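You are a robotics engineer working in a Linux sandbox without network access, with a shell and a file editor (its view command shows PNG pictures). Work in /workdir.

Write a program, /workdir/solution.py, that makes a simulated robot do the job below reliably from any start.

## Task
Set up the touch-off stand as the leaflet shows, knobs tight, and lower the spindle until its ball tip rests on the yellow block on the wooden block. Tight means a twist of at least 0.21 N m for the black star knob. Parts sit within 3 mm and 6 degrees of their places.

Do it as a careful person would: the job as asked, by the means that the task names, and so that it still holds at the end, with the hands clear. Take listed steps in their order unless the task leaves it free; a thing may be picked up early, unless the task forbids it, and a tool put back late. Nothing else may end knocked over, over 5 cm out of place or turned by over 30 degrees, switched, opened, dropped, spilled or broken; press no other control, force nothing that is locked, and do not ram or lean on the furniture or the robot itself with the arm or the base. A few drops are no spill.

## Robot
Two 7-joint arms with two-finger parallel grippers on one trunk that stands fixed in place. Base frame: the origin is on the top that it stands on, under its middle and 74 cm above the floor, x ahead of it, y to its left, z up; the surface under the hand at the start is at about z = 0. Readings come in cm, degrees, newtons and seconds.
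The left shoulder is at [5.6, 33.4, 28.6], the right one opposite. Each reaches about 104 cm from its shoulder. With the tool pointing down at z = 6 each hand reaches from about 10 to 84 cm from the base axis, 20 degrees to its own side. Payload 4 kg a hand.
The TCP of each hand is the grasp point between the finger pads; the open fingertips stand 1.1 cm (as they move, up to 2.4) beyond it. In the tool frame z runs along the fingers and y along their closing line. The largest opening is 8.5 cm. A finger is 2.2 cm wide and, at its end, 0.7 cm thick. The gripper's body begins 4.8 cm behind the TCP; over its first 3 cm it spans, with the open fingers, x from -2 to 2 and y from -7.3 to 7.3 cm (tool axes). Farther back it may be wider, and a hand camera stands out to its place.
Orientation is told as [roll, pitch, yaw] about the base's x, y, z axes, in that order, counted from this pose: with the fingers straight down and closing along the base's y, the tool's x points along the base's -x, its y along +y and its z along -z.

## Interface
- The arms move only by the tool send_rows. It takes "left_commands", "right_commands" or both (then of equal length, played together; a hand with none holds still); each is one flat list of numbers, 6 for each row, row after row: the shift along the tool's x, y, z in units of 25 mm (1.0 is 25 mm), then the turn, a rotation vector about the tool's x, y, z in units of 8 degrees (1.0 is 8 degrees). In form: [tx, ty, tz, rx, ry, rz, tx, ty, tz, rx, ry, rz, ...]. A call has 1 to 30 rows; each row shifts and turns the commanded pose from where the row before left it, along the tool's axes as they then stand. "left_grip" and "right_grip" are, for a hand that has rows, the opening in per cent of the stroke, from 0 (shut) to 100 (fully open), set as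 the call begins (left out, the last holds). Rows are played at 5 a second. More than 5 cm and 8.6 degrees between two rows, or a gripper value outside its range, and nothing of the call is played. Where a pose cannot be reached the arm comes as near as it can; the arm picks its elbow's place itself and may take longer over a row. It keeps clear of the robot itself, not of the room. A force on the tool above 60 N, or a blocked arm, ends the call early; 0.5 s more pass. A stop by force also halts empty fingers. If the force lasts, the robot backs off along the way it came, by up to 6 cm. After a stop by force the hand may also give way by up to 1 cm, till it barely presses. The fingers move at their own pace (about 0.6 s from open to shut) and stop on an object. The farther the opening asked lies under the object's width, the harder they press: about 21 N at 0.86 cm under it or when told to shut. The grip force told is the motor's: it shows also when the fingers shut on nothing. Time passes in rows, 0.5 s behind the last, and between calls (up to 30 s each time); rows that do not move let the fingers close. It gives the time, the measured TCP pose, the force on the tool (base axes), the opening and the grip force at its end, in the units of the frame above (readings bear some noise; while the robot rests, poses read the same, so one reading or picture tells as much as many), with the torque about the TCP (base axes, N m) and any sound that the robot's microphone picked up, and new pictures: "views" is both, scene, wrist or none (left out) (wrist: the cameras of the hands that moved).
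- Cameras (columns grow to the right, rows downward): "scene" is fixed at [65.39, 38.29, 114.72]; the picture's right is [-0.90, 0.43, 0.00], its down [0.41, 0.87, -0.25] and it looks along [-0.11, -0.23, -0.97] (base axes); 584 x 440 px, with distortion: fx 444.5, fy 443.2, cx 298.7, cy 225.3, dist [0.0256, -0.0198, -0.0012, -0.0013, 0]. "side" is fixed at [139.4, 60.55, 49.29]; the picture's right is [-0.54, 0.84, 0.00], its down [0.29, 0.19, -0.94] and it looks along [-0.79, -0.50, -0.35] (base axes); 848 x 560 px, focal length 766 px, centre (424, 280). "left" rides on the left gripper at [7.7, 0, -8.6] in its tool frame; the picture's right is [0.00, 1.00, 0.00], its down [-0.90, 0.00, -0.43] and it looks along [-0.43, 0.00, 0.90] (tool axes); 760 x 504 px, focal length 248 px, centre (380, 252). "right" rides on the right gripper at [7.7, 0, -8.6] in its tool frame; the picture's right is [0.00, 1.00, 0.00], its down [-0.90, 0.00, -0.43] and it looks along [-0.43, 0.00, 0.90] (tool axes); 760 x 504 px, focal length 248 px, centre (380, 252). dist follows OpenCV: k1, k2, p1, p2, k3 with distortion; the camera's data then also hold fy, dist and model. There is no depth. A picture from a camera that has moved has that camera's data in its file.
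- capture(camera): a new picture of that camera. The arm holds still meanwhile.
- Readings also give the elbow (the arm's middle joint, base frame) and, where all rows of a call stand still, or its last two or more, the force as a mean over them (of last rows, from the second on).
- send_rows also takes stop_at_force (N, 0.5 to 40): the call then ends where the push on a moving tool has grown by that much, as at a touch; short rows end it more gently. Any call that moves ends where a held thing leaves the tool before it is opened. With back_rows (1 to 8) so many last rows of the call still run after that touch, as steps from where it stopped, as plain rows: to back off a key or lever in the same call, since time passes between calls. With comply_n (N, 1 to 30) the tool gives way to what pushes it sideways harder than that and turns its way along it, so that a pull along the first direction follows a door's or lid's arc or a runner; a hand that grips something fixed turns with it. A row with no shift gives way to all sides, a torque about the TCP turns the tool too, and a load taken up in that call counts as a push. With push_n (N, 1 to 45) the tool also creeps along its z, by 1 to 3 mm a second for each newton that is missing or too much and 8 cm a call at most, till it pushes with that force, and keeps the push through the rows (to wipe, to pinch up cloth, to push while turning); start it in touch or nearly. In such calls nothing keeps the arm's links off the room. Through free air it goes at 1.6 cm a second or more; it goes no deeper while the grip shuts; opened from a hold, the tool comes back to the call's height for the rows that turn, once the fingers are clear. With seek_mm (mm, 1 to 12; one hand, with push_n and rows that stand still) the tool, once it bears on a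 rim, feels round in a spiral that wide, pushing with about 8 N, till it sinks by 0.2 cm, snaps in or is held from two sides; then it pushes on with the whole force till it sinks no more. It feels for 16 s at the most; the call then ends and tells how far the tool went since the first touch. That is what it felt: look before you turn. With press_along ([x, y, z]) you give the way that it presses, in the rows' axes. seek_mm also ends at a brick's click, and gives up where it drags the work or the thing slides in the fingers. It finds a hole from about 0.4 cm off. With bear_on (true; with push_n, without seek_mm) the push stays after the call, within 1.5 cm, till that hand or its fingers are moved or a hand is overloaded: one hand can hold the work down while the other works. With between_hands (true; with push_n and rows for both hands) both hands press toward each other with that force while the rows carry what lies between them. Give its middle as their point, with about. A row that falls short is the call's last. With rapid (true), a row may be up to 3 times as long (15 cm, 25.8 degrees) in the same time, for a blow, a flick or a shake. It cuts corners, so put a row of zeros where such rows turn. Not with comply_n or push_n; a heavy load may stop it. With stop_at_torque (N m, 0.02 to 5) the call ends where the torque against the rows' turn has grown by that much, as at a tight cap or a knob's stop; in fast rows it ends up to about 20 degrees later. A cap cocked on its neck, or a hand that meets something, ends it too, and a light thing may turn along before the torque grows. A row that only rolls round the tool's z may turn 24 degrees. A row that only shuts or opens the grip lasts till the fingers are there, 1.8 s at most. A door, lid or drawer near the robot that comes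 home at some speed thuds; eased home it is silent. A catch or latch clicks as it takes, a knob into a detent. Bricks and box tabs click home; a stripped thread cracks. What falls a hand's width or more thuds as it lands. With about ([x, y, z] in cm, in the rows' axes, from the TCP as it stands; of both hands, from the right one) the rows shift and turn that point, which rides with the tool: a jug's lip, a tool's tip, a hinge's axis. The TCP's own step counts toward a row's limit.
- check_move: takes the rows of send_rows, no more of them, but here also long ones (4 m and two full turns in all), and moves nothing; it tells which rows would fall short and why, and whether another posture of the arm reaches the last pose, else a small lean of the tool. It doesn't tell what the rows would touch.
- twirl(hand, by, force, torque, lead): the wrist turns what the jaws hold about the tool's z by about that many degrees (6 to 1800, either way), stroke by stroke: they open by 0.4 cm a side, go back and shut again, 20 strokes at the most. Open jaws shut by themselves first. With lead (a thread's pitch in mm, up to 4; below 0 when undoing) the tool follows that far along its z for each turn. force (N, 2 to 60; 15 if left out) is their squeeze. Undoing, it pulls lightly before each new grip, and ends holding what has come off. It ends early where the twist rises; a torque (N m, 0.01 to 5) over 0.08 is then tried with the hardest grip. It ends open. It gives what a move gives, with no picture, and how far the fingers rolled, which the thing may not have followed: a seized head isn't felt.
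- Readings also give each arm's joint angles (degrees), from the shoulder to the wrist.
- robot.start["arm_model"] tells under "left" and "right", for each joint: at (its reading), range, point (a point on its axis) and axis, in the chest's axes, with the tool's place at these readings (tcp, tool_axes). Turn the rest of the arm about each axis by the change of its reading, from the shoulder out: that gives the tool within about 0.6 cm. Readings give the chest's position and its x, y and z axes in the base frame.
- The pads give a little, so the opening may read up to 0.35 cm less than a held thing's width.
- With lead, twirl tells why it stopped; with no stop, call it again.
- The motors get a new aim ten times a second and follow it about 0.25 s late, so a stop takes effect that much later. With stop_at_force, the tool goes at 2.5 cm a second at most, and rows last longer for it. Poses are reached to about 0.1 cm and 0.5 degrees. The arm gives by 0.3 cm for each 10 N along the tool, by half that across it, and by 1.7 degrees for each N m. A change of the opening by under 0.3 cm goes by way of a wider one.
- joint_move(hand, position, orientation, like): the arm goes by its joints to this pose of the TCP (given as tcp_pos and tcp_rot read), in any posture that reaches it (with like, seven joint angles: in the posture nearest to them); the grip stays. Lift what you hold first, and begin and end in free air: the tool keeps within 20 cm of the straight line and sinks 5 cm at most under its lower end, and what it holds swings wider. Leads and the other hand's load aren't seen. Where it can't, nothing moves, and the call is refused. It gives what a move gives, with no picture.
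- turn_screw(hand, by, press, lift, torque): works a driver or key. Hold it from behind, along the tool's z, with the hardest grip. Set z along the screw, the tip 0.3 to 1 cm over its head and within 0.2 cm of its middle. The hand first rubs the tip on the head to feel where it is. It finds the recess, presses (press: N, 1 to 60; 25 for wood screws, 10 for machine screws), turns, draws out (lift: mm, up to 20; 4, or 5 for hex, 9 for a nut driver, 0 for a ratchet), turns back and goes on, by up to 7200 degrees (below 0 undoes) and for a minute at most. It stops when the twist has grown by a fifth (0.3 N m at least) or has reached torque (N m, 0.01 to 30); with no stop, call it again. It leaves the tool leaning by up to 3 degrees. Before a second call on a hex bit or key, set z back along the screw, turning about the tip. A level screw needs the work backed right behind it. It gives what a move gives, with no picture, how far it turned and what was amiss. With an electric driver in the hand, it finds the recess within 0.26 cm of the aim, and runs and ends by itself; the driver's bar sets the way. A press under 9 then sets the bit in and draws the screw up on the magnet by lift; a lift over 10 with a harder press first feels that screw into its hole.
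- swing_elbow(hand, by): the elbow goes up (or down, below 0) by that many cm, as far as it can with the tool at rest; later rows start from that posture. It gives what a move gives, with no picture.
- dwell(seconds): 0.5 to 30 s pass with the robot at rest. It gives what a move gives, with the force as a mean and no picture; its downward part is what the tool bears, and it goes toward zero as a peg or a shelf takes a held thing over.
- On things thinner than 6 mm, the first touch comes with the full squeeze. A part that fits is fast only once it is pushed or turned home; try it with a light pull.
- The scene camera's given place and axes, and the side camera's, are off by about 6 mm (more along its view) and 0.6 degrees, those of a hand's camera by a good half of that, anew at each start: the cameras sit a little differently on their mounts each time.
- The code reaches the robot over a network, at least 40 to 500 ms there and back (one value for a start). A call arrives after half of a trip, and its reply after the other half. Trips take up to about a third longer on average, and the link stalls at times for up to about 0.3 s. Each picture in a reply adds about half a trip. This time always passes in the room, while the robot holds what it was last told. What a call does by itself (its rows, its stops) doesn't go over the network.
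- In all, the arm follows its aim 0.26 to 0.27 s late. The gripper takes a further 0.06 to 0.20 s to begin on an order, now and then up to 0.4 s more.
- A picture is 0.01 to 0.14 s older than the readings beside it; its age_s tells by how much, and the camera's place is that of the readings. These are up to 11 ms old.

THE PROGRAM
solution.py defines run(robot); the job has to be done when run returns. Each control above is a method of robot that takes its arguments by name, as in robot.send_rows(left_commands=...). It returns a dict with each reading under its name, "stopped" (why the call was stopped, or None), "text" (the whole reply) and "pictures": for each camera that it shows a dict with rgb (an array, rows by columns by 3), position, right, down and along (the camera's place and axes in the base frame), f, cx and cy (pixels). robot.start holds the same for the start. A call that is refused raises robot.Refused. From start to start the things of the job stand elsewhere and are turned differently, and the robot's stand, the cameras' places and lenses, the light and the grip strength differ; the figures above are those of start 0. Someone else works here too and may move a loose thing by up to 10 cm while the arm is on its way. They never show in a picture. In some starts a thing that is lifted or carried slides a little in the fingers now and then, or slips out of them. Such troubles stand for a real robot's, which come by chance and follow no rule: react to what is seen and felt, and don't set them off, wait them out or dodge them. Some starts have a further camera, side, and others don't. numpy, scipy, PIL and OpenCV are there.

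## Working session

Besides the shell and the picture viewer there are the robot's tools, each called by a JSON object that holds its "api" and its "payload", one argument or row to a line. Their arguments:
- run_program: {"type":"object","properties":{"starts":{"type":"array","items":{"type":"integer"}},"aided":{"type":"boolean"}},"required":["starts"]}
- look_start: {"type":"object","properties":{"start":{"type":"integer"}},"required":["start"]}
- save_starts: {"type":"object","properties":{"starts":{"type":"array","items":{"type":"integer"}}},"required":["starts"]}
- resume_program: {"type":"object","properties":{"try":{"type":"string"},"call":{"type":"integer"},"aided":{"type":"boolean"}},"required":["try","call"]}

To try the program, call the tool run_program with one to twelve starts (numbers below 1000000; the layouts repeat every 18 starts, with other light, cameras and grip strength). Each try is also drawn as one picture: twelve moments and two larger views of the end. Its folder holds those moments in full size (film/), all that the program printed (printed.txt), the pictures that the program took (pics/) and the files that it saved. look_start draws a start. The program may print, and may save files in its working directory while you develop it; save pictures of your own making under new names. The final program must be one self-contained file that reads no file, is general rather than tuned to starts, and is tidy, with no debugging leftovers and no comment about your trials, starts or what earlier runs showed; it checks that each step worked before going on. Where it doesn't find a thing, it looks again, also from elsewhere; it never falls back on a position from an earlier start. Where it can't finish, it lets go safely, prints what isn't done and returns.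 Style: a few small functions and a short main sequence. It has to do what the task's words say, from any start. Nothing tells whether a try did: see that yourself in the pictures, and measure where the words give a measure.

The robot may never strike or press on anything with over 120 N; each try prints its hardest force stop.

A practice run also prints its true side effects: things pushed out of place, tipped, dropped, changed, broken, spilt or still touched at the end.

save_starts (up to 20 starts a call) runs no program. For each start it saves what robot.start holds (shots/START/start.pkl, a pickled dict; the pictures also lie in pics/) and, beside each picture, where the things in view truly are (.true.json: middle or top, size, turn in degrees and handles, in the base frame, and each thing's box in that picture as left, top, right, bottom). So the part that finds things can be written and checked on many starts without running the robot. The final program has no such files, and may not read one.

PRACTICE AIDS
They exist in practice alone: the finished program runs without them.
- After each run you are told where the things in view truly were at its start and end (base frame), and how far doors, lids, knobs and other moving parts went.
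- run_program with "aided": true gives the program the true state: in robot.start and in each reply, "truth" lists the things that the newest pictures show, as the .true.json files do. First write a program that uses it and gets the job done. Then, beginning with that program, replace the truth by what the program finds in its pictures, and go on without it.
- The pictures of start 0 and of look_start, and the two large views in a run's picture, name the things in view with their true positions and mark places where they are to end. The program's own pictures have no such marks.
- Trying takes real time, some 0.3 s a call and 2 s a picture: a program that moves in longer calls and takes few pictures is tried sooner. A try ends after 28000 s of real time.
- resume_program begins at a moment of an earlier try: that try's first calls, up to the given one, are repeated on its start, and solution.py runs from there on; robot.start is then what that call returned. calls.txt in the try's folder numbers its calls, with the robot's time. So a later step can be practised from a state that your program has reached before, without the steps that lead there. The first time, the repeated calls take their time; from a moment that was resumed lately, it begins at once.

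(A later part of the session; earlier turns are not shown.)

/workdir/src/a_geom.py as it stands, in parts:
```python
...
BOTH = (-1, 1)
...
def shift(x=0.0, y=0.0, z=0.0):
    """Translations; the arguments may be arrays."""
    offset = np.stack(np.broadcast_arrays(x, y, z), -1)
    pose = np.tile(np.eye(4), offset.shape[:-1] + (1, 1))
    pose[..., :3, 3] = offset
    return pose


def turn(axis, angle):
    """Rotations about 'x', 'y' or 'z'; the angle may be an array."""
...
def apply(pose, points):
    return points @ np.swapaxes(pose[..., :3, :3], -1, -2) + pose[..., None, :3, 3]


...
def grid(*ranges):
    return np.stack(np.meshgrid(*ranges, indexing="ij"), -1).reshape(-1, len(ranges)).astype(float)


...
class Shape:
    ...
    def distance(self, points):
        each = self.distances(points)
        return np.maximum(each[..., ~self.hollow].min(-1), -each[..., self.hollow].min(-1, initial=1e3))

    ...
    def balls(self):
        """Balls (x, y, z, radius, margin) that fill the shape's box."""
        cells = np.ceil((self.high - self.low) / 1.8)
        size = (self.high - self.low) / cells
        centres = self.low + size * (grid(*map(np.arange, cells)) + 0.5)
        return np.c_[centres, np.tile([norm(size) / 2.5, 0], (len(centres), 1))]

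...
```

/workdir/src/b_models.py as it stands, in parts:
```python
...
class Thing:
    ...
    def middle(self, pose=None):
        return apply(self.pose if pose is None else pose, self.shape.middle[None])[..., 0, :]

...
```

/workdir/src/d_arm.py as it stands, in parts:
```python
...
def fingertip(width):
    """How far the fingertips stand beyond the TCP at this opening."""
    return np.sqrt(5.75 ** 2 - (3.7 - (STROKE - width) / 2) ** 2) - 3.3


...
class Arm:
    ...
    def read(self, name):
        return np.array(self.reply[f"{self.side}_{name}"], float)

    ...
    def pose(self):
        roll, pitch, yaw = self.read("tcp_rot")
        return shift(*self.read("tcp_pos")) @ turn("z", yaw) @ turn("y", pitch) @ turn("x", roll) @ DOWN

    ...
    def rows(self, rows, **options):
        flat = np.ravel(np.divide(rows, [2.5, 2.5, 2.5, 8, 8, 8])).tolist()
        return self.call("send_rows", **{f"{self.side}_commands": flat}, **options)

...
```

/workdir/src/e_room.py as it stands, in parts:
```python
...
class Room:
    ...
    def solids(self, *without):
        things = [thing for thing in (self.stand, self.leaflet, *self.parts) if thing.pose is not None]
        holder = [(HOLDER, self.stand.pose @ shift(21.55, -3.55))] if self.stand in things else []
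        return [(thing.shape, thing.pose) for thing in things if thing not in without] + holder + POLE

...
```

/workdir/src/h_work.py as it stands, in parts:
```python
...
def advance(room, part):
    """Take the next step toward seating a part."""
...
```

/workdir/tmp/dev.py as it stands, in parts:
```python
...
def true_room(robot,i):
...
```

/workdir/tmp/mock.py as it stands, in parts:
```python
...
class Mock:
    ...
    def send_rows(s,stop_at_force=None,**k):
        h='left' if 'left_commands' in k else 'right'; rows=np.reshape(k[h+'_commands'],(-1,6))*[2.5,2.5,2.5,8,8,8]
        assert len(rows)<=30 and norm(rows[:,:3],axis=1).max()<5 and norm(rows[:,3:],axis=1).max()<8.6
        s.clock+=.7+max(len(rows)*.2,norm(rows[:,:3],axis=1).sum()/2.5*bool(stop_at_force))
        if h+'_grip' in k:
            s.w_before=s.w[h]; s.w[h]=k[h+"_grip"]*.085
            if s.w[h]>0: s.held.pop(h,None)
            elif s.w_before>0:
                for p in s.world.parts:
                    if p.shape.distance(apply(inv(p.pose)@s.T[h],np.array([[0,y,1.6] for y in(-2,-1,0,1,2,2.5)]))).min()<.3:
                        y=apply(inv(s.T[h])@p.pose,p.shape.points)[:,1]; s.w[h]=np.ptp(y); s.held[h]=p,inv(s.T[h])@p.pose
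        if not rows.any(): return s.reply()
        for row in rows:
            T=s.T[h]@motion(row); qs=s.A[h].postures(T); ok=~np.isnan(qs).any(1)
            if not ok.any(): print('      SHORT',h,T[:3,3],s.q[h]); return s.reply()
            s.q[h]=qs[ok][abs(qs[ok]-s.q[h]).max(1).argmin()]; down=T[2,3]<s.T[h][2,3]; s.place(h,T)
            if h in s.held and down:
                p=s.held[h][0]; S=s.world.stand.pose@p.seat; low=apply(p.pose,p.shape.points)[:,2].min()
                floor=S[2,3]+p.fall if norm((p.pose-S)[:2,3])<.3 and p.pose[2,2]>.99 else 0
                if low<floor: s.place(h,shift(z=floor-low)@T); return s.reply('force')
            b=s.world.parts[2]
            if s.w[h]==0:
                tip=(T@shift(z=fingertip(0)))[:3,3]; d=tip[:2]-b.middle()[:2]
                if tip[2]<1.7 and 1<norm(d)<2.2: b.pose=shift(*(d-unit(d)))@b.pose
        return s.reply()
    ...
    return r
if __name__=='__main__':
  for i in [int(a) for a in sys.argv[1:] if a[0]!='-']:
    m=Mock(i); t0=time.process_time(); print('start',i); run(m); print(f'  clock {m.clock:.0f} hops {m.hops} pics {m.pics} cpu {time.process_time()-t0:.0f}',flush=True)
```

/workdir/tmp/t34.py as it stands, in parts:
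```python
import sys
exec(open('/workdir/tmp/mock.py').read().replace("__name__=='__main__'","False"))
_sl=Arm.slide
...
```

```bash
cd /workdir; export OMP_NUM_THREADS=1 OPENBLAS_NUM_THREADS=1
python3 - <<'E'
f='/workdir/tmp/mock.py'; s=open(f).read()
a=s.index("                for p in s.world.parts:\n                    if p.shape.distance"); b=s.index("        if not rows.any()")
s=s[:a]+'''                for p in s.world.parts:
                    if norm(p.middle()-s.T[h][:3,3])>12: continue
                    rel=inv(p.pose)@s.T[h]
                    for w in np.arange(s.w_before,1,-.05):
                        hit=[p.shape.distance(apply(rel,grid(np.linspace(-1.05,1.05,9),[k*w/2],fingertip(w)-np.arange(0.03,3.7,.2)))).min()<0 for k in BOTH]
                        if any(hit): s.w[h]=w; s.held[h]=p,inv(rel); break
'''+s[b:]
open(f,'w').write(s)
E
cat > tmp/mc.py <<'E'
import sys
ARGS=sys.argv[1:]; sys.argv=sys.argv[:1]+[a for a in ARGS if a[0]=='-']
src=open('/workdir/tmp/mock.py').read(); exec(src[:src.index("if __name__")])
import io,contextlib
def scenario(seed):
    R=np.random.default_rng(seed); i=int(R.integers(18)); k=int(R.choice([0,1,1,2,3,3,4,4,5,5,5,6,6])); m=Mock(i); w=m.world; room=true_room(m,i)
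    for r in (w,room):
        for p in r.parts[:k]: p.pose=r.stand.pose@p.seat; p.seated=True
    p=w.parts[k]; rest=int(R.integers(len(p.rests))); home=p.middle()[:2]
    while True:
        f=R.random(); xy=home+(w.stand.pose[:2,3]-home)*f+R.normal(0,8,2)
        if not ((xy>w.table[0,:2]+3)&(xy<w.table[1,:2]-3)).all(): continue
        loc=apply(inv(w.stand.pose),np.r_[xy,0][None])[0]; z=1.4*(abs(loc[:2])<[13.5,6]).all()
        P=shift(*xy,z)@turn('z',R.random()*360)@p.rests[rest]; pts=apply(shift(z=.02)@P,np.vstack([p.shape.points,p.shape.balls()[:,:3]]))
        if all(sh.distance(apply(inv(T),pts)).min()>0 for sh,T in w.solids(p)+w.wall+[a.solids(a.joints)[0] for a in w.arms]): break
    p.pose=P; room.parts[k].pose=P.copy(); room.parts[k].last=p.middle()
    for a in room.arms: a.calibrated=True
    return m,room,room.parts[k],f'{seed}: layout {i} {p.name} rest {rest} at {xy.round()} stand-rel {loc[:2].round(1)}'
def install(room,part):
    fails=0
    for n in range(30):
        try: advance(room,part); fails=0
        except Trouble as t:
            print(t); fails+=1
            if fails>1: break
        if part.seated: break
    return n+1
if __name__=='__main__':
  N=[int(a) for a in ARGS if a[0]!='-']
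  for seed in (range(*N) if '-r' in ARGS else N):
    m,room,part,text=scenario(seed); t0=time.process_time(); out=io.StringIO()
    with contextlib.redirect_stdout(sys.stdout if '-r' not in ARGS else out): n=install(room,part)
    print('ok  ' if part.seated else 'FAIL',text,'steps',n,f'cpu {time.process_time()-t0:.0f}','' if part.seated else out.getvalue().split('\n')[-2:-1],flush=True)
E
(timeout 560 python3 tmp/mc.py -r 0 60 > tmp/mc0.txt 2>&1 &  timeout 560 python3 tmp/mc.py -r 100 160 > tmp/mc1.txt 2>&1; wait); cat tmp/mc0.txt tmp/mc1.txt
```

```text
ok   0: layout 15 bushing rest 1 at [37.  2.] stand-rel [ 3.1 11.1] steps 4 cpu 19 
FAIL 1: layout 8 second knob rest 3 at [70.  2.] stand-rel [ 9.9 11.8] steps 2 cpu 23 ['the fingers missed the second knob']
ok   2: layout 15 bridge rest 0 at [36. 32.] stand-rel [-27.   10.5] steps 2 cpu 1 
ok   3: layout 14 yellow block rest 0 at [21.  5.] stand-rel [-9.4 -4.7] steps 2 cpu 2 
ok   4: layout 13 spindle rest 0 at [10. 15.] stand-rel [ -4.7 -15.6] steps 2 cpu 7 
ok   5: layout 12 bushing rest 0 at [38. 13.] stand-rel [12.3 -3.7] steps 2 cpu 6 
ok   6: layout 8 second knob rest 2 at [74.  2.] stand-rel [13.8 11.5] steps 6 cpu 17 
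ok   7: layout 17 bushing rest 2 at [29.  5.] stand-rel [11.5  4.3] steps 4 cpu 16 
ok   8: layout 12 first knob rest 0 at [ 31. -12.] stand-rel [19.4 21.4] steps 2 cpu 2 
ok   9: layout 7 spindle rest 0 at [40. 22.] stand-rel [ 10.  -12.7] steps 2 cpu 8 
ok   10: layout 13 spindle rest 0 at [ 6. 17.] stand-rel [ -6.6 -19.7] steps 2 cpu 7 
ok   11: layout 2 yellow block rest 3 at [53. 27.] stand-rel [ -3.4 -17.1] steps 6 cpu 6 
ok   12: layout 11 bridge rest 0 at [32. 21.] stand-rel [-35.6   6.6] steps 2 cpu 1 
ok   13: layout 16 spindle rest 0 at [63.  2.] stand-rel [ 2.6 11.9] steps 2 cpu 3 
ok   14: layout 2 bushing rest 1 at [23. 10.] stand-rel [27.1 -0.9] steps 2 cpu 1 
FAIL 15: layout 16 bushing rest 2 at [ 68. -24.] stand-rel [  8.  -14.9] steps 4 cpu 21 ['the fingers missed the bushing']
FAIL 16: layout 9 second knob rest 3 at [42. -6.] stand-rel [10.7 16.2] steps 2 cpu 36 ['the fingers missed the second knob']
ok   17: layout 13 bushing rest 0 at [ 9. -9.] stand-rel [ 19.1 -16.1] steps 2 cpu 3 
ok   18: layout 16 first knob rest 0 at [57. -5.] stand-rel [-3.1  5. ] steps 6 cpu 19 
ok   19: layout 10 first knob rest 1 at [37. 14.] stand-rel [13.3 -4.7] steps 4 cpu 10 
ok   20: layout 16 bridge rest 0 at [ 24. -10.] stand-rel [-36.4  -1. ] steps 4 cpu 7 
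ok   21: layout 5 bushing rest 1 at [68. -7.] stand-rel [17.6  2.9] steps 4 cpu 9 
FAIL 22: layout 13 first knob rest 2 at [11.  5.] stand-rel [  5.  -14.5] steps 2 cpu 14 ['the fingers missed the first knob']
ok   23: layout 0 bushing rest 1 at [14.  3.] stand-rel [35.6  6.5] steps 2 cpu 2 
FAIL 24: layout 6 first knob rest 3 at [ 60. -18.] stand-rel [-0. -8.] steps 2 cpu 38 ['the fingers missed the first knob']
ok   25: layout 9 yellow block rest 3 at [27. 47.] stand-rel [-42.   2.] steps 6 cpu 5 
ok   26: layout 15 second knob rest 2 at [ 42. -20.] stand-rel [24.5 16.3] steps 4 cpu 16 
ok   27: layout 0 bushing rest 0 at [24.  7.] stand-rel [25.9  3.1] steps 2 cpu 5 
ok   28: layout 11 spindle rest 0 at [ 39. -15.] stand-rel [ 0.6 13.5] steps 2 cpu 8 
ok   29: layout 16 wooden block rest 2 at [ 53. -20.] stand-rel [ -7.  -10.6] steps 8 cpu 16 
ok   30: layout 1 bridge rest 0 at [77.  7.] stand-rel [-26.8   3. ] steps 2 cpu 16 
ok   31: layout 9 spindle rest 0 at [42. -6.] stand-rel [11.  16.8] steps 2 cpu 8 
FAIL 32: layout 15 yellow block rest 3 at [21. 27.] stand-rel [-21.8  -4.6] steps 4 cpu 35 ['the right arm finds no way']
ok   33: layout 15 first knob rest 1 at [12. -2.] stand-rel [  6.7 -13.9] steps 4 cpu 13 
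ok   34: layout 1 wooden block rest 0 at [67. 23.] stand-rel [-17.5 -13.1] steps 4 cpu 13 
FAIL 35: layout 1 first knob rest 3 at [54. 21.] stand-rel [ -3.7 -11.2] steps 2 cpu 59 ['the fingers missed the first knob']
ok   36: layout 6 yellow block rest 1 at [56. -2.] stand-rel [-4.2  7.7] steps 6 cpu 5 
ok   37: layout 2 bushing rest 1 at [44. 29.] stand-rel [  6.2 -19.2] steps 2 cpu 1 
ok   38: layout 4 second knob rest 1 at [71. -6.] stand-rel [11.3  4. ] steps 4 cpu 5 
ok   39: layout 17 second knob rest 0 at [55. 16.] stand-rel [-15.1  -6.4] steps 2 cpu 1 
ok   40: layout 10 bushing rest 0 at [12. 13.] stand-rel [38.2 -3. ] steps 2 cpu 4 
ok   41: layout 11 spindle rest 0 at [ 14. -18.] stand-rel [  3.5 -11.5] steps 2 cpu 6 
ok   100: layout 13 bushing rest 0 at [11.  9.] stand-rel [  0.7 -14.1] steps 2 cpu 5 
ok   101: layout 5 spindle rest 0 at [64. -2.] stand-rel [13.9  7.5] steps 2 cpu 3 
ok   102: layout 7 yellow block rest 2 at [56. 28.] stand-rel [ -6.2 -18.4] steps 4 cpu 8 
ok   103: layout 9 first knob rest 0 at [ 23. -27.] stand-rel [31.7 -2.6] steps 2 cpu 3 
ok   104: layout 12 bushing rest 1 at [25.  1.] stand-rel [25.5  8.8] steps 2 cpu 1 
ok   105: layout 5 bushing rest 2 at [58.  5.] stand-rel [ 8.2 14.1] steps 6 cpu 20 
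ok   106: layout 9 spindle rest 0 at [42.  0.] stand-rel [ 4.6 16.2] steps 2 cpu 7 
FAIL 107: layout 1 bushing rest 2 at [46. -6.] stand-rel [ 4.4 15.5] steps 2 cpu 51 ['the fingers missed the bushing']
ok   108: layout 0 spindle rest 0 at [68. -5.] stand-rel [-18.4  14.4] steps 2 cpu 7 
ok   109: layout 9 second knob rest 1 at [17.  4.] stand-rel [ 1.  -7.9] steps 4 cpu 10 
ok   110: layout 10 spindle rest 0 at [53. 21.] stand-rel [ -2.7 -11.3] steps 2 cpu 5 
ok   111: layout 8 yellow block rest 2 at [ 59. -18.] stand-rel [-1.5 -8.2] steps 4 cpu 3 
ok   112: layout 3 yellow block rest 3 at [ 61. -15.] stand-rel [ 0.5 -5.4] steps 6 cpu 11 
FAIL 113: layout 5 wooden block rest 3 at [ 19. -13.] stand-rel [-31.3  -3.9] steps 2 cpu 12 ['no grip suits the wooden block as it lies']
FAIL 114: layout 2 bushing rest 2 at [50. 26.] stand-rel [ -0.1 -16.6] steps 2 cpu 20 ['the fingers missed the bushing']
ok   115: layout 11 bushing rest 0 at [ 15. -65.] stand-rel [ 50.2 -10.4] steps 2 cpu 2 
ok   116: layout 4 yellow block rest 2 at [28. -5.] stand-rel [-31.9   4.1] steps 4 cpu 5 
ok   117: layout 2 spindle rest 0 at [61.  4.] stand-rel [-11.5   5.2] steps 2 cpu 9 
ok   118: layout 7 spindle rest 0 at [50. 22.] stand-rel [ -0.3 -12.6] steps 2 cpu 7 
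ok   119: layout 7 spindle rest 0 at [53. 18.] stand-rel [-3.5 -8.4] steps 2 cpu 3 
ok   120: layout 5 spindle rest 0 at [ 53. -27.] stand-rel [  2.5 -17.6] steps 2 cpu 5 
ok   121: layout 4 bushing rest 1 at [57.  5.] stand-rel [-2.7 14.2] steps 4 cpu 18 
ok   122: layout 15 bushing rest 0 at [37.  7.] stand-rel [-2.2 12.1] steps 2 cpu 6 
ok   123: layout 0 bushing rest 1 at [46. 19.] stand-rel [ 4.  -9.3] steps 2 cpu 1 
ok   124: layout 15 bushing rest 2 at [16. 12.] stand-rel [-6.5 -9.2] steps 6 cpu 33 
ok   125: layout 8 spindle rest 0 at [ 47. -10.] stand-rel [-13.4  -0.7] steps 2 cpu 10 
ok   126: layout 5 wooden block rest 0 at [ 34. -31.] stand-rel [-15.6 -21.2] steps 2 cpu 2 
ok   127: layout 9 wooden block rest 2 at [23.  6.] stand-rel [-1.1 -2.8] steps 6 cpu 10 
ok   128: layout 12 bushing rest 2 at [ 21. -10.] stand-rel [29.  19.8] steps 5 cpu 27 
ok   129: layout 9 first knob rest 0 at [20. -3.] stand-rel [ 8.  -5.7] steps 4 cpu 12 
FAIL 130: layout 13 first knob rest 1 at [20. -2.] stand-rel [12.1 -5.5] steps 30 cpu 138 ['    lay_down']
ok   131: layout 8 bushing rest 0 at [ 57. -20.] stand-rel [ -3.4 -10.4] steps 2 cpu 3 
ok   132: layout 15 yellow block rest 0 at [21. 18.] stand-rel [-13.2  -4.1] steps 2 cpu 1 
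ok   133: layout 9 spindle rest 0 at [31. -0.] stand-rel [5.3 5.2] steps 2 cpu 5 
ok   134: layout 14 spindle rest 0 at [ 35. -11.] stand-rel [6.  9.2] steps 2 cpu 6 
FAIL 135: layout 8 second knob rest 3 at [ 73. -23.] stand-rel [ 13.  -13.7] steps 2 cpu 20 ['the fingers missed the second knob']
ok   136: layout 17 yellow block rest 2 at [69. 31.] stand-rel [-29.1 -21.5] steps 2 cpu 1 
ok   137: layout 8 spindle rest 0 at [56.  2.] stand-rel [-3.5 11.3] steps 2 cpu 9 
```

```bash
cd /workdir && ls src tmp && wc -l src/* && cat build.sh
```

```text
src:
a_geom.py
b_models.py
c_view.py
d_arm.py
e_room.py
f_plan.py
g_move.py
h_work.py

tmp:
a.png
b.png
ba.py
bak
col.pkl
dev.py
dims.py
e1.py
e2.py
e3.py
e4.py
e5.py
e6.py
e7.py
e8.py
kin.py
leaf0.png
leaf1.png
leaf2.png
lf.py
list.py
m0.png
m1.png
mc.py
mc0.txt
mc1.txt
mock.py
o0.png
o1.txt
o13.png
o2.png
o2.txt
o8.png
pole.py
ps.log
q.py
r.py
r2.py
rect.py
sa.pkl
sb.pkl
sub.py
t1.py
t10.py
t11.py
t12.py
t13.py
t14.py
t15.py
t16.py
t17.py
t18.py
t19.py
t2.py
t20.py
t21.py
t22.py
t23.py
t24.py
t25.py
t26.py
t27.py
t28.py
t29.py
t3.py
t30.py
t31.py
t32.py
t33.py
t34.py
t35.py
t36.py
t37.py
t38.py
t39.py
t4.py
t40.py
t41.py
t42.py
t5.py
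t6.py
t7.py
t8.py
t9.py
tail.py
v.py
x3.npy
  188 src/a_geom.py
  105 src/b_models.py
  170 src/c_view.py
  168 src/d_arm.py
  179 src/e_room.py
  158 src/f_plan.py
  119 src/g_move.py
  253 src/h_work.py
 1340 total
#!/bin/bash
# build.sh [dev]
cd /workdir
python3 - "$1" <<'P'
import glob,sys
s="\n\n\n".join(open(f).read().strip("\n") for f in sorted(glob.glob("src/[a-z]_*.py")))+"\n"
if sys.argv[1]=="dev": s+=open("tmp/tail.py").read()
open("solution.py","w").write(s); compile(s,"s","exec"); print(s.count("\n"),"lines")
P
```

```bash
cd /workdir && cat src/a_geom* src/b_models*
```

```text
"""Set up the touch-off stand as its leaflet shows.

Every thing has a model that is matched to the pictures by colour and then by its edges. Grips and arm postures are
chosen against these models. Lengths are in cm and angles in degrees; a pose is a 4 x 4 matrix in the base frame.
"""
import itertools
import warnings
from contextlib import contextmanager, suppress
from dataclasses import dataclass, field, replace
from operator import itemgetter

import cv2
import numpy as np
from numpy.linalg import inv, norm
from scipy.sparse.csgraph import dijkstra
from scipy.spatial.transform import Rotation

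BOTH = (-1, 1)
RANDOM = np.random.default_rng(0)


class Trouble(Exception):
    """A step did not go as planned."""


class Refusal(Trouble):
    """The robot would not make a move."""


# ---------------------------------------------------------------- poses and shapes


def shift(x=0.0, y=0.0, z=0.0):
    """Translations; the arguments may be arrays."""
    offset = np.stack(np.broadcast_arrays(x, y, z), -1)
    pose = np.tile(np.eye(4), offset.shape[:-1] + (1, 1))
    pose[..., :3, 3] = offset
    return pose


def turn(axis, angle):
    """Rotations about 'x', 'y' or 'z'; the angle may be an array."""
    angle = np.radians(angle)
    i, j = {"x": (1, 2), "y": (2, 0), "z": (0, 1)}[axis]
    pose = np.tile(np.eye(4), np.shape(angle) + (1, 1))
    pose[..., i, i] = pose[..., j, j] = np.cos(angle)
    pose[..., j, i], pose[..., i, j] = np.sin(angle), -np.sin(angle)
    return pose


def motion(step):
    """The poses of steps, each a shift and a rotation vector."""
    pose = shift(*step[..., :3].T)
    pose[..., :3, :3] = Rotation.from_rotvec(step[..., 3:], degrees=True).as_matrix()
    return pose


def step_of(pose):
    return np.concatenate([pose[..., :3, 3], Rotation.from_matrix(pose[..., :3, :3]).as_rotvec(degrees=True)], -1)


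def halfway(first, second):
    return first @ motion(step_of(inv(first) @ second) / 2)


def apply(pose, points):
    return points @ np.swapaxes(pose[..., :3, :3], -1, -2) + pose[..., None, :3, 3]


def unit(v):
    return v / np.maximum(norm(v, axis=-1, keepdims=True), 1e-9)


def tilt(z):
    """How far a unit vector with this upward part leans from straight up."""
    return np.degrees(np.arccos(np.clip(z, -1, 1)))


def grid(*ranges):
    return np.stack(np.meshgrid(*ranges, indexing="ij"), -1).reshape(-1, len(ranges)).astype(float)


def slab(colour, z0, z1, a, b=None, r=None, x=0.0, y=0.0):
    """An upright prism with half sizes a, b and corner radius r; with a alone, a cylinder."""
    return colour, (x, y, z0, z1, a, a if b is None else b, a if r is None else r)


def outline(a, b, r, spacing):
    """Evenly spaced points and outward normals round a rounded rectangle."""
    angle = np.radians(np.r_[np.arange(0.01, 360, 4.999), 360.01])
    normal = np.c_[np.cos(angle), np.sin(angle)]
    point = np.sign(normal) * [a - r, b - r] + r * normal
    run = np.r_[0, np.cumsum(norm(np.diff(point, axis=0), axis=1))]
    at = np.linspace(0, run[-1], max(8, int(run[-1] / spacing)), endpoint=False)
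    point = np.c_[np.interp(at, run, point[:, 0]), np.interp(at, run, point[:, 1])]
    return point, unit(point - np.clip(point, [r - a, r - b], [a - r, b - r]))


class Shape:
    """A solid made of prisms, painted in their order. A 'hole' is cut out; an 'any' prism has no set look."""

    def __init__(self, *slabs):
        self.colours = np.array([colour for colour, _ in slabs])
        self.prisms = np.array([sizes for _, sizes in slabs], np.float32)
        self.hollow, self.painted = self.colours == "hole", ~np.isin(self.colours, ("hole", "any"))
        x, y, z0, z1, a, b, _ = self.prisms[~self.hollow].T
        self.low, self.high = np.min([x - a, y - b, z0], 1), np.max([x + a, y + b, z1], 1)
        self.middle, self.radius = (self.low + self.high) / 2, norm(self.high - self.low) / 2
        self.spacing = 0.1 + self.radius / 60
        ends = [np.vstack([self.rim(prism, z) for z in prism[2:4]]) for prism in self.prisms]
        self.hulls = [rims[:, :3] for rims, hollow in zip(ends, self.hollow) if not hollow]
        self.points = np.vstack(self.hulls)
        self.rims = np.vstack([rims[self.visible(rims, colour)] for rims, colour in zip(ends, self.colours)])

    def visible(self, rims, colour):
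        """Which rim points make an edge: those on the surface that have no prism of their colour beside them."""
        beside = self.distances(rims[:, :3] + 0.03 * np.cross(rims[:, 3:], [0, 0, 1]))[:, self.colours == colour]
        return (abs(self.distance(rims[:, :3])) < 0.006) & (beside.min(1) > 0.002) & (colour != "any")

    def distances(self, points):
        """Signed distance of points from each prism."""
        x, y, z0, z1, a, b, r = self.prisms.T
        px, py, pz = np.moveaxis(points.astype(np.float32), -1, 0)[..., None]
        dx, dy, dz = abs(px - x) - (a - r), abs(py - y) - (b - r), np.maximum(z0 - pz, pz - z1)
        side = np.sqrt(np.maximum(dx, 0) ** 2 + np.maximum(dy, 0) ** 2) + np.minimum(np.maximum(dx, dy), 0) - r
        return np.sqrt(np.maximum(side, 0) ** 2 + np.maximum(dz, 0) ** 2) + np.minimum(np.maximum(side, dz), 0)

    def distance(self, points):
        each = self.distances(points)
        return np.maximum(each[..., ~self.hollow].min(-1), -each[..., self.hollow].min(-1, initial=1e3))

    def boxes(self, points, margin):
        """Whether points lie within a margin of the shape's box."""
        return (abs(points - self.middle) < self.high - self.middle + margin).all(-1)

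    def rim(self, prism, z):
        """Points and tangents round a prism's end, or round a hole's mouth."""
        x, y, _, _, a, b, r = prism
        z = np.clip(z, self.low[2], self.high[2])
        point, normal = outline(a, b, r, self.spacing)
        return np.c_[point + [x, y], np.full(len(point), z), -normal[:, 1], normal[:, 0], np.zeros(len(point))]

    def edges(self, eye):
        """Points and tangents of the rims and side contours that can be seen from the eye."""
        rows = [self.rims]
        for (x, y, z0, z1, a, b, r), side in itertools.product(self.prisms[self.painted], BOTH):
            corner = np.zeros(2)
            for _ in range(2):
                ray = eye[:2] - [x, y] - corner
                angle = np.arctan2(ray[1], ray[0]) + side * np.arccos(min(1, r / norm(ray)))
                normal = np.array([np.cos(angle), np.sin(angle)])
                corner = np.sign(normal) * [a - r, b - r]
            heights = np.arange(z0 + self.spacing / 2, z1, self.spacing)
            rows.append(np.reshape([(*(corner + r * normal + [x, y]), z, 0, 0, 1) for z in heights], (-1, 6)))
        rows = np.vstack(rows)
        sight = rows[:, None, :3] + unit(eye - rows[:, None, :3]) * np.geomspace(0.1, self.radius, 16)[:, None]
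        return rows[self.distance(sight).min(1) > -0.012]

    def cast(self, eyes, count):
        """Rays from each eye at and around the shape: a point on each, and its colour ('around' for a near miss)."""
        pad = 0.5 + self.radius / 12
        spread = np.arange(count)[:, None] * [0.8192, 0.6710, 0.5497] % 1
        aims = self.low - pad + spread * (self.high - self.low + 2 * pad)
        rays = unit(aims - eyes[:, None])
        points = aims - rays * (((aims - self.middle) * rays).sum(-1, keepdims=True) + self.radius)
        nearest = np.inf
        for _ in range(20):
            gap = np.clip(self.distance(points), 0, self.radius)
            points, nearest = points + rays * gap[..., None], np.minimum(nearest, gap)
        touched = (self.distances(points) < 0.06) & ~self.hollow
        colours = self.colours[len(self.colours) - 1 - touched[..., ::-1].argmax(-1)]
        hit = nearest < 0.05
        return np.where(hit[..., None], points, aims), np.where(hit, colours, np.where(nearest > 0.07, "around", "any"))

    def balls(self):
        """Balls (x, y, z, radius, margin) that fill the shape's box."""
        cells = np.ceil((self.high - self.low) / 1.8)
        size = (self.high - self.low) / cells
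        centres = self.low + size * (grid(*map(np.arange, cells)) + 0.5)
        return np.c_[centres, np.tile([norm(size) / 2.5, 0], (len(centres), 1))]

    def moved(self, pose, axes, steps):
        """The pose after steps along and about the axes of another pose, laid through the shape's middle."""
        pivot = axes.copy()
        pivot[:3, 3] = apply(pose, self.middle[None])[0]
        return pivot @ motion(steps) @ inv(pivot) @ pose


# ---------------------------------------------------------------- the things of the job

PLATE_TOP, PIN_X, POST_X, POST_TOP = 1.4, 4.7, 8.8, 11.75
STAND = Shape(
    slab("plate", 0, PLATE_TOP, 13.5, 6, 0.2),
    slab("yellow", PLATE_TOP - 0.02, PLATE_TOP + 0.003, 6.05, 0.7, 0.02, y=-4.95),
    *[slab("white", PLATE_TOP - 0.02, PLATE_TOP, 0.43, x=12.3 * i, y=4.8 * j) for i in BOTH for j in BOTH],
    *[slab("any", PLATE_TOP, PLATE_TOP + 1.3, 0.42, x=PIN_X * i) for i in BOTH],
    *[slab("cream", PLATE_TOP, POST_TOP, 1.2, x=POST_X * i) for i in BOTH],
    *[slab("steel", POST_TOP, POST_TOP + 1.2, 0.59, x=POST_X * i) for i in BOTH],
    *[slab("steel", POST_TOP, POST_TOP + 2.55, 0.35, x=POST_X * i) for i in BOTH])
HOLDER = Shape(slab("white", 0, 0.6, 4.15, 3, 0.3), slab("white", 0.6, 8, 2.65), slab("hole", 1, 10, 1.95))
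LEAFLET = Shape(slab("any", -7, -0.1, 21, 14.85, 0.02), slab("white", -0.1, 0, 21, 14.85, 0.02))
WOOD = Shape(slab("wood", 0, 3.6, 6, 2.7, 0.2), slab("steel", 3.6, 4.1, 5.98, 2.68, 0.2),
             slab("wood", 3.5, 3.6, 3.08, 2.08, 0.05), slab("hole", 3.6, 6, 3.08, 2.08, 0.05),
             *[slab("hole", -2, 6, 0.48, x=PIN_X * i) for i in BOTH])
YELLOW = Shape(slab("yellow", 0, 1.73, 3, 2, 0.6), slab("any", 1.7, 2.39, 2.6, 1.6, 0.45),
               slab("yellow", 2.38, 2.39, 2.6, 1.6, 0.45), slab("yellow", 2.39, 2.394, 2.15, 1.2, 0.5),
               slab("yellow", 2.394, 2.398, 1.92, 0.97, 0.3))
BRIDGE = Shape(slab("blue", 0, 1.6, 10.28, 2.68, 0.2), slab("hole", -2, 4, 2.2),
               *[slab("hole", -2, 4, 0.66, x=POST_X * i) for i in BOTH])
BUSHING = Shape(slab("yellow", 0, 2.2, 2.13), slab("yellow", 2.2, 3.1, 2.52), slab("hole", -2, 5, 1.88),
                slab("hole", 2.95, 5, 2.04))
KNOB = Shape(slab("yellow", 0, 1.3, 0.9), slab("black", 1.3, 2.3, 1.36),
             *[slab("black", 1.3, 2.3, 0.44, x=x, y=y) for x, y in 1.16 * turn("z", range(0, 360, 60))[:, :2, 0]])
SPINDLE = Shape(slab("red", 0.05, 0.58, 0.3), slab("any", 0.5, 2.2, 0.1), slab("black", 2.2, 3.25, 0.81),
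                slab("any", 3.25, 4.2, 1.25), slab("steel", 4.2, 11.17, 1.8), slab("red", 9.8, 10.58, 1.82),
                slab("black", 11.17, 12.72, 1.81))


POLE = [(Shape(slab("any", 0, 5, 5.6), slab("any", 5, 12, 4), slab("any", 7.3, 10.2, 8.7, 2.7, 1, x=-1.5)), shift()),
        (Shape(slab("any", 0, 80, 2.6)), shift(z=10) @ turn("y", -10.5))]
UPRIGHT, ON_END, ON_SIDE, INVERTED = turn("y", 0), turn("y", 90), turn("x", 90), turn("y", 180)


def resting(shape, *turns):
    """Poses of the shape, turned in these ways, that lie on the plane z = 0 with its middle over the origin."""
    return np.array([shift(*-apply(way, shape.middle[None])[0, :2], -apply(way, shape.points)[:, 2].min()) @ way
                     for way in turns])


@dataclass(eq=False)
class Thing:
    name: str
    shape: Shape
    colour: str  # the colour to look for
    rests: np.ndarray  # the ways it can lie; each needs no fewer turnings than the one before
    holds: list = ()  # where to grip it: a frame with y along the closing line, the width there, and a cost
    symmetry: int = 2  # so many turns about its z look alike
    seat: np.ndarray = None  # its place on the stand
    entry: float = 0  # how far over its seat it may first touch
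    fall: float = 0  # how far over its seat it is let go
    play: float = 0.25  # and by how much more it may be
    lean: float = 40  # how far from straight down the hand may lean there
    pose: np.ndarray = None  # None while it is not known where it is
    seated: bool = False
    jams: int = 0  # how often it has not come home in the present grip
    searches: int = 0  # how often the whole table was searched for it in vain
    last: np.ndarray = None  # where it was when it was lost
    missed: list = field(default_factory=list)  # places where it seemed to be and was not

    def middle(self, pose=None):
        return apply(self.pose if pose is None else pose, self.shape.middle[None])[..., 0, :]

    def covers(self, point):
        """Whether a point lies in the thing or hard by it."""
        return self.pose is not None and self.shape.boxes(apply(inv(self.pose), point[None]), 1.1)[0]

    def lose(self):
        self.last, self.pose = self.middle(), None

    def doubt(self, pose):
        """How much less a sighting counts if it is an unusual one, or one that has misled before."""
        misled = sum(norm(self.middle(pose) - spot) < 3 for spot in self.missed)
        return (0.1 if self.last is None else 0.03) * (pose[2, :3] @ self.rests[0, 2, :3] < 0.7) + 0.15 * misled

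    def alike(self):
        return turn("z", np.arange(self.symmetry) * 360 / self.symmetry)

    def nearest(self, pose, wanted):
        """Of the poses that look like this one, the nearest to the wanted one."""
        return min(pose @ self.alike(), key=lambda each: norm((each - wanted)[:3, :3]))


def parts_in_order():
    """The loose parts in the leaflet's order."""
    def knob(name, x):
        return Thing(name, KNOB, "black", resting(KNOB, UPRIGHT, *turn("y", [65, 90]) @ turn("z", 30), INVERTED),
                     [(shift(z=1.85), 3.1, 0), (shift(z=0.4), 1.8, 4), (shift(z=1.8) @ turn("x", 35), 3.3, 20)], 24,
                     shift(x, 0, 13.4), entry=1, fall=0.75, play=0.5, lean=1)

    return [
        Thing("wooden block", WOOD, "wood", resting(WOOD, UPRIGHT, ON_END, ON_SIDE, INVERTED),
              [(shift(z=2.9), 5.4, 0), (shift(1.8, 0, 2.9), 5.4, 0.3), (shift(z=2.05) @ ON_SIDE, 4.1, 4)], 2,
              shift(z=PLATE_TOP), entry=1.3),
        Thing("yellow block", YELLOW, "yellow", resting(YELLOW, UPRIGHT, ON_SIDE, ON_END, INVERTED),
              [(shift(z=1.35), 4, 0), (shift(z=1.35) @ turn("z", 90), 6, 0)], 2, shift(z=5), entry=0.5),
        Thing("bridge", BRIDGE, "blue", resting(BRIDGE, UPRIGHT),
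              [(shift(z=0.95), 5.36, 0), (shift(2, 0, 0.95), 5.36, 0.6)], 2, shift(z=11.8), entry=2.6),
        knob("first knob", -POST_X), knob("second knob", POST_X),
        Thing("bushing", BUSHING, "yellow", resting(BUSHING, UPRIGHT, turn("y", 80), INVERTED),
              [(shift(z=2.65), 5.05, 0), (shift(z=0.8), 4.26, 4)], 24, shift(z=11.2), entry=2.2, fall=0.7, play=0.7),
        Thing("spindle", SPINDLE, "red", resting(SPINDLE, ON_END),
              [(shift(z=9.2), 3.6, 0), (shift(z=10.6), 3.6, 1), (shift(z=6.4), 3.6, 4)], 24,
              shift(z=7.4), entry=7, lean=100)]
```

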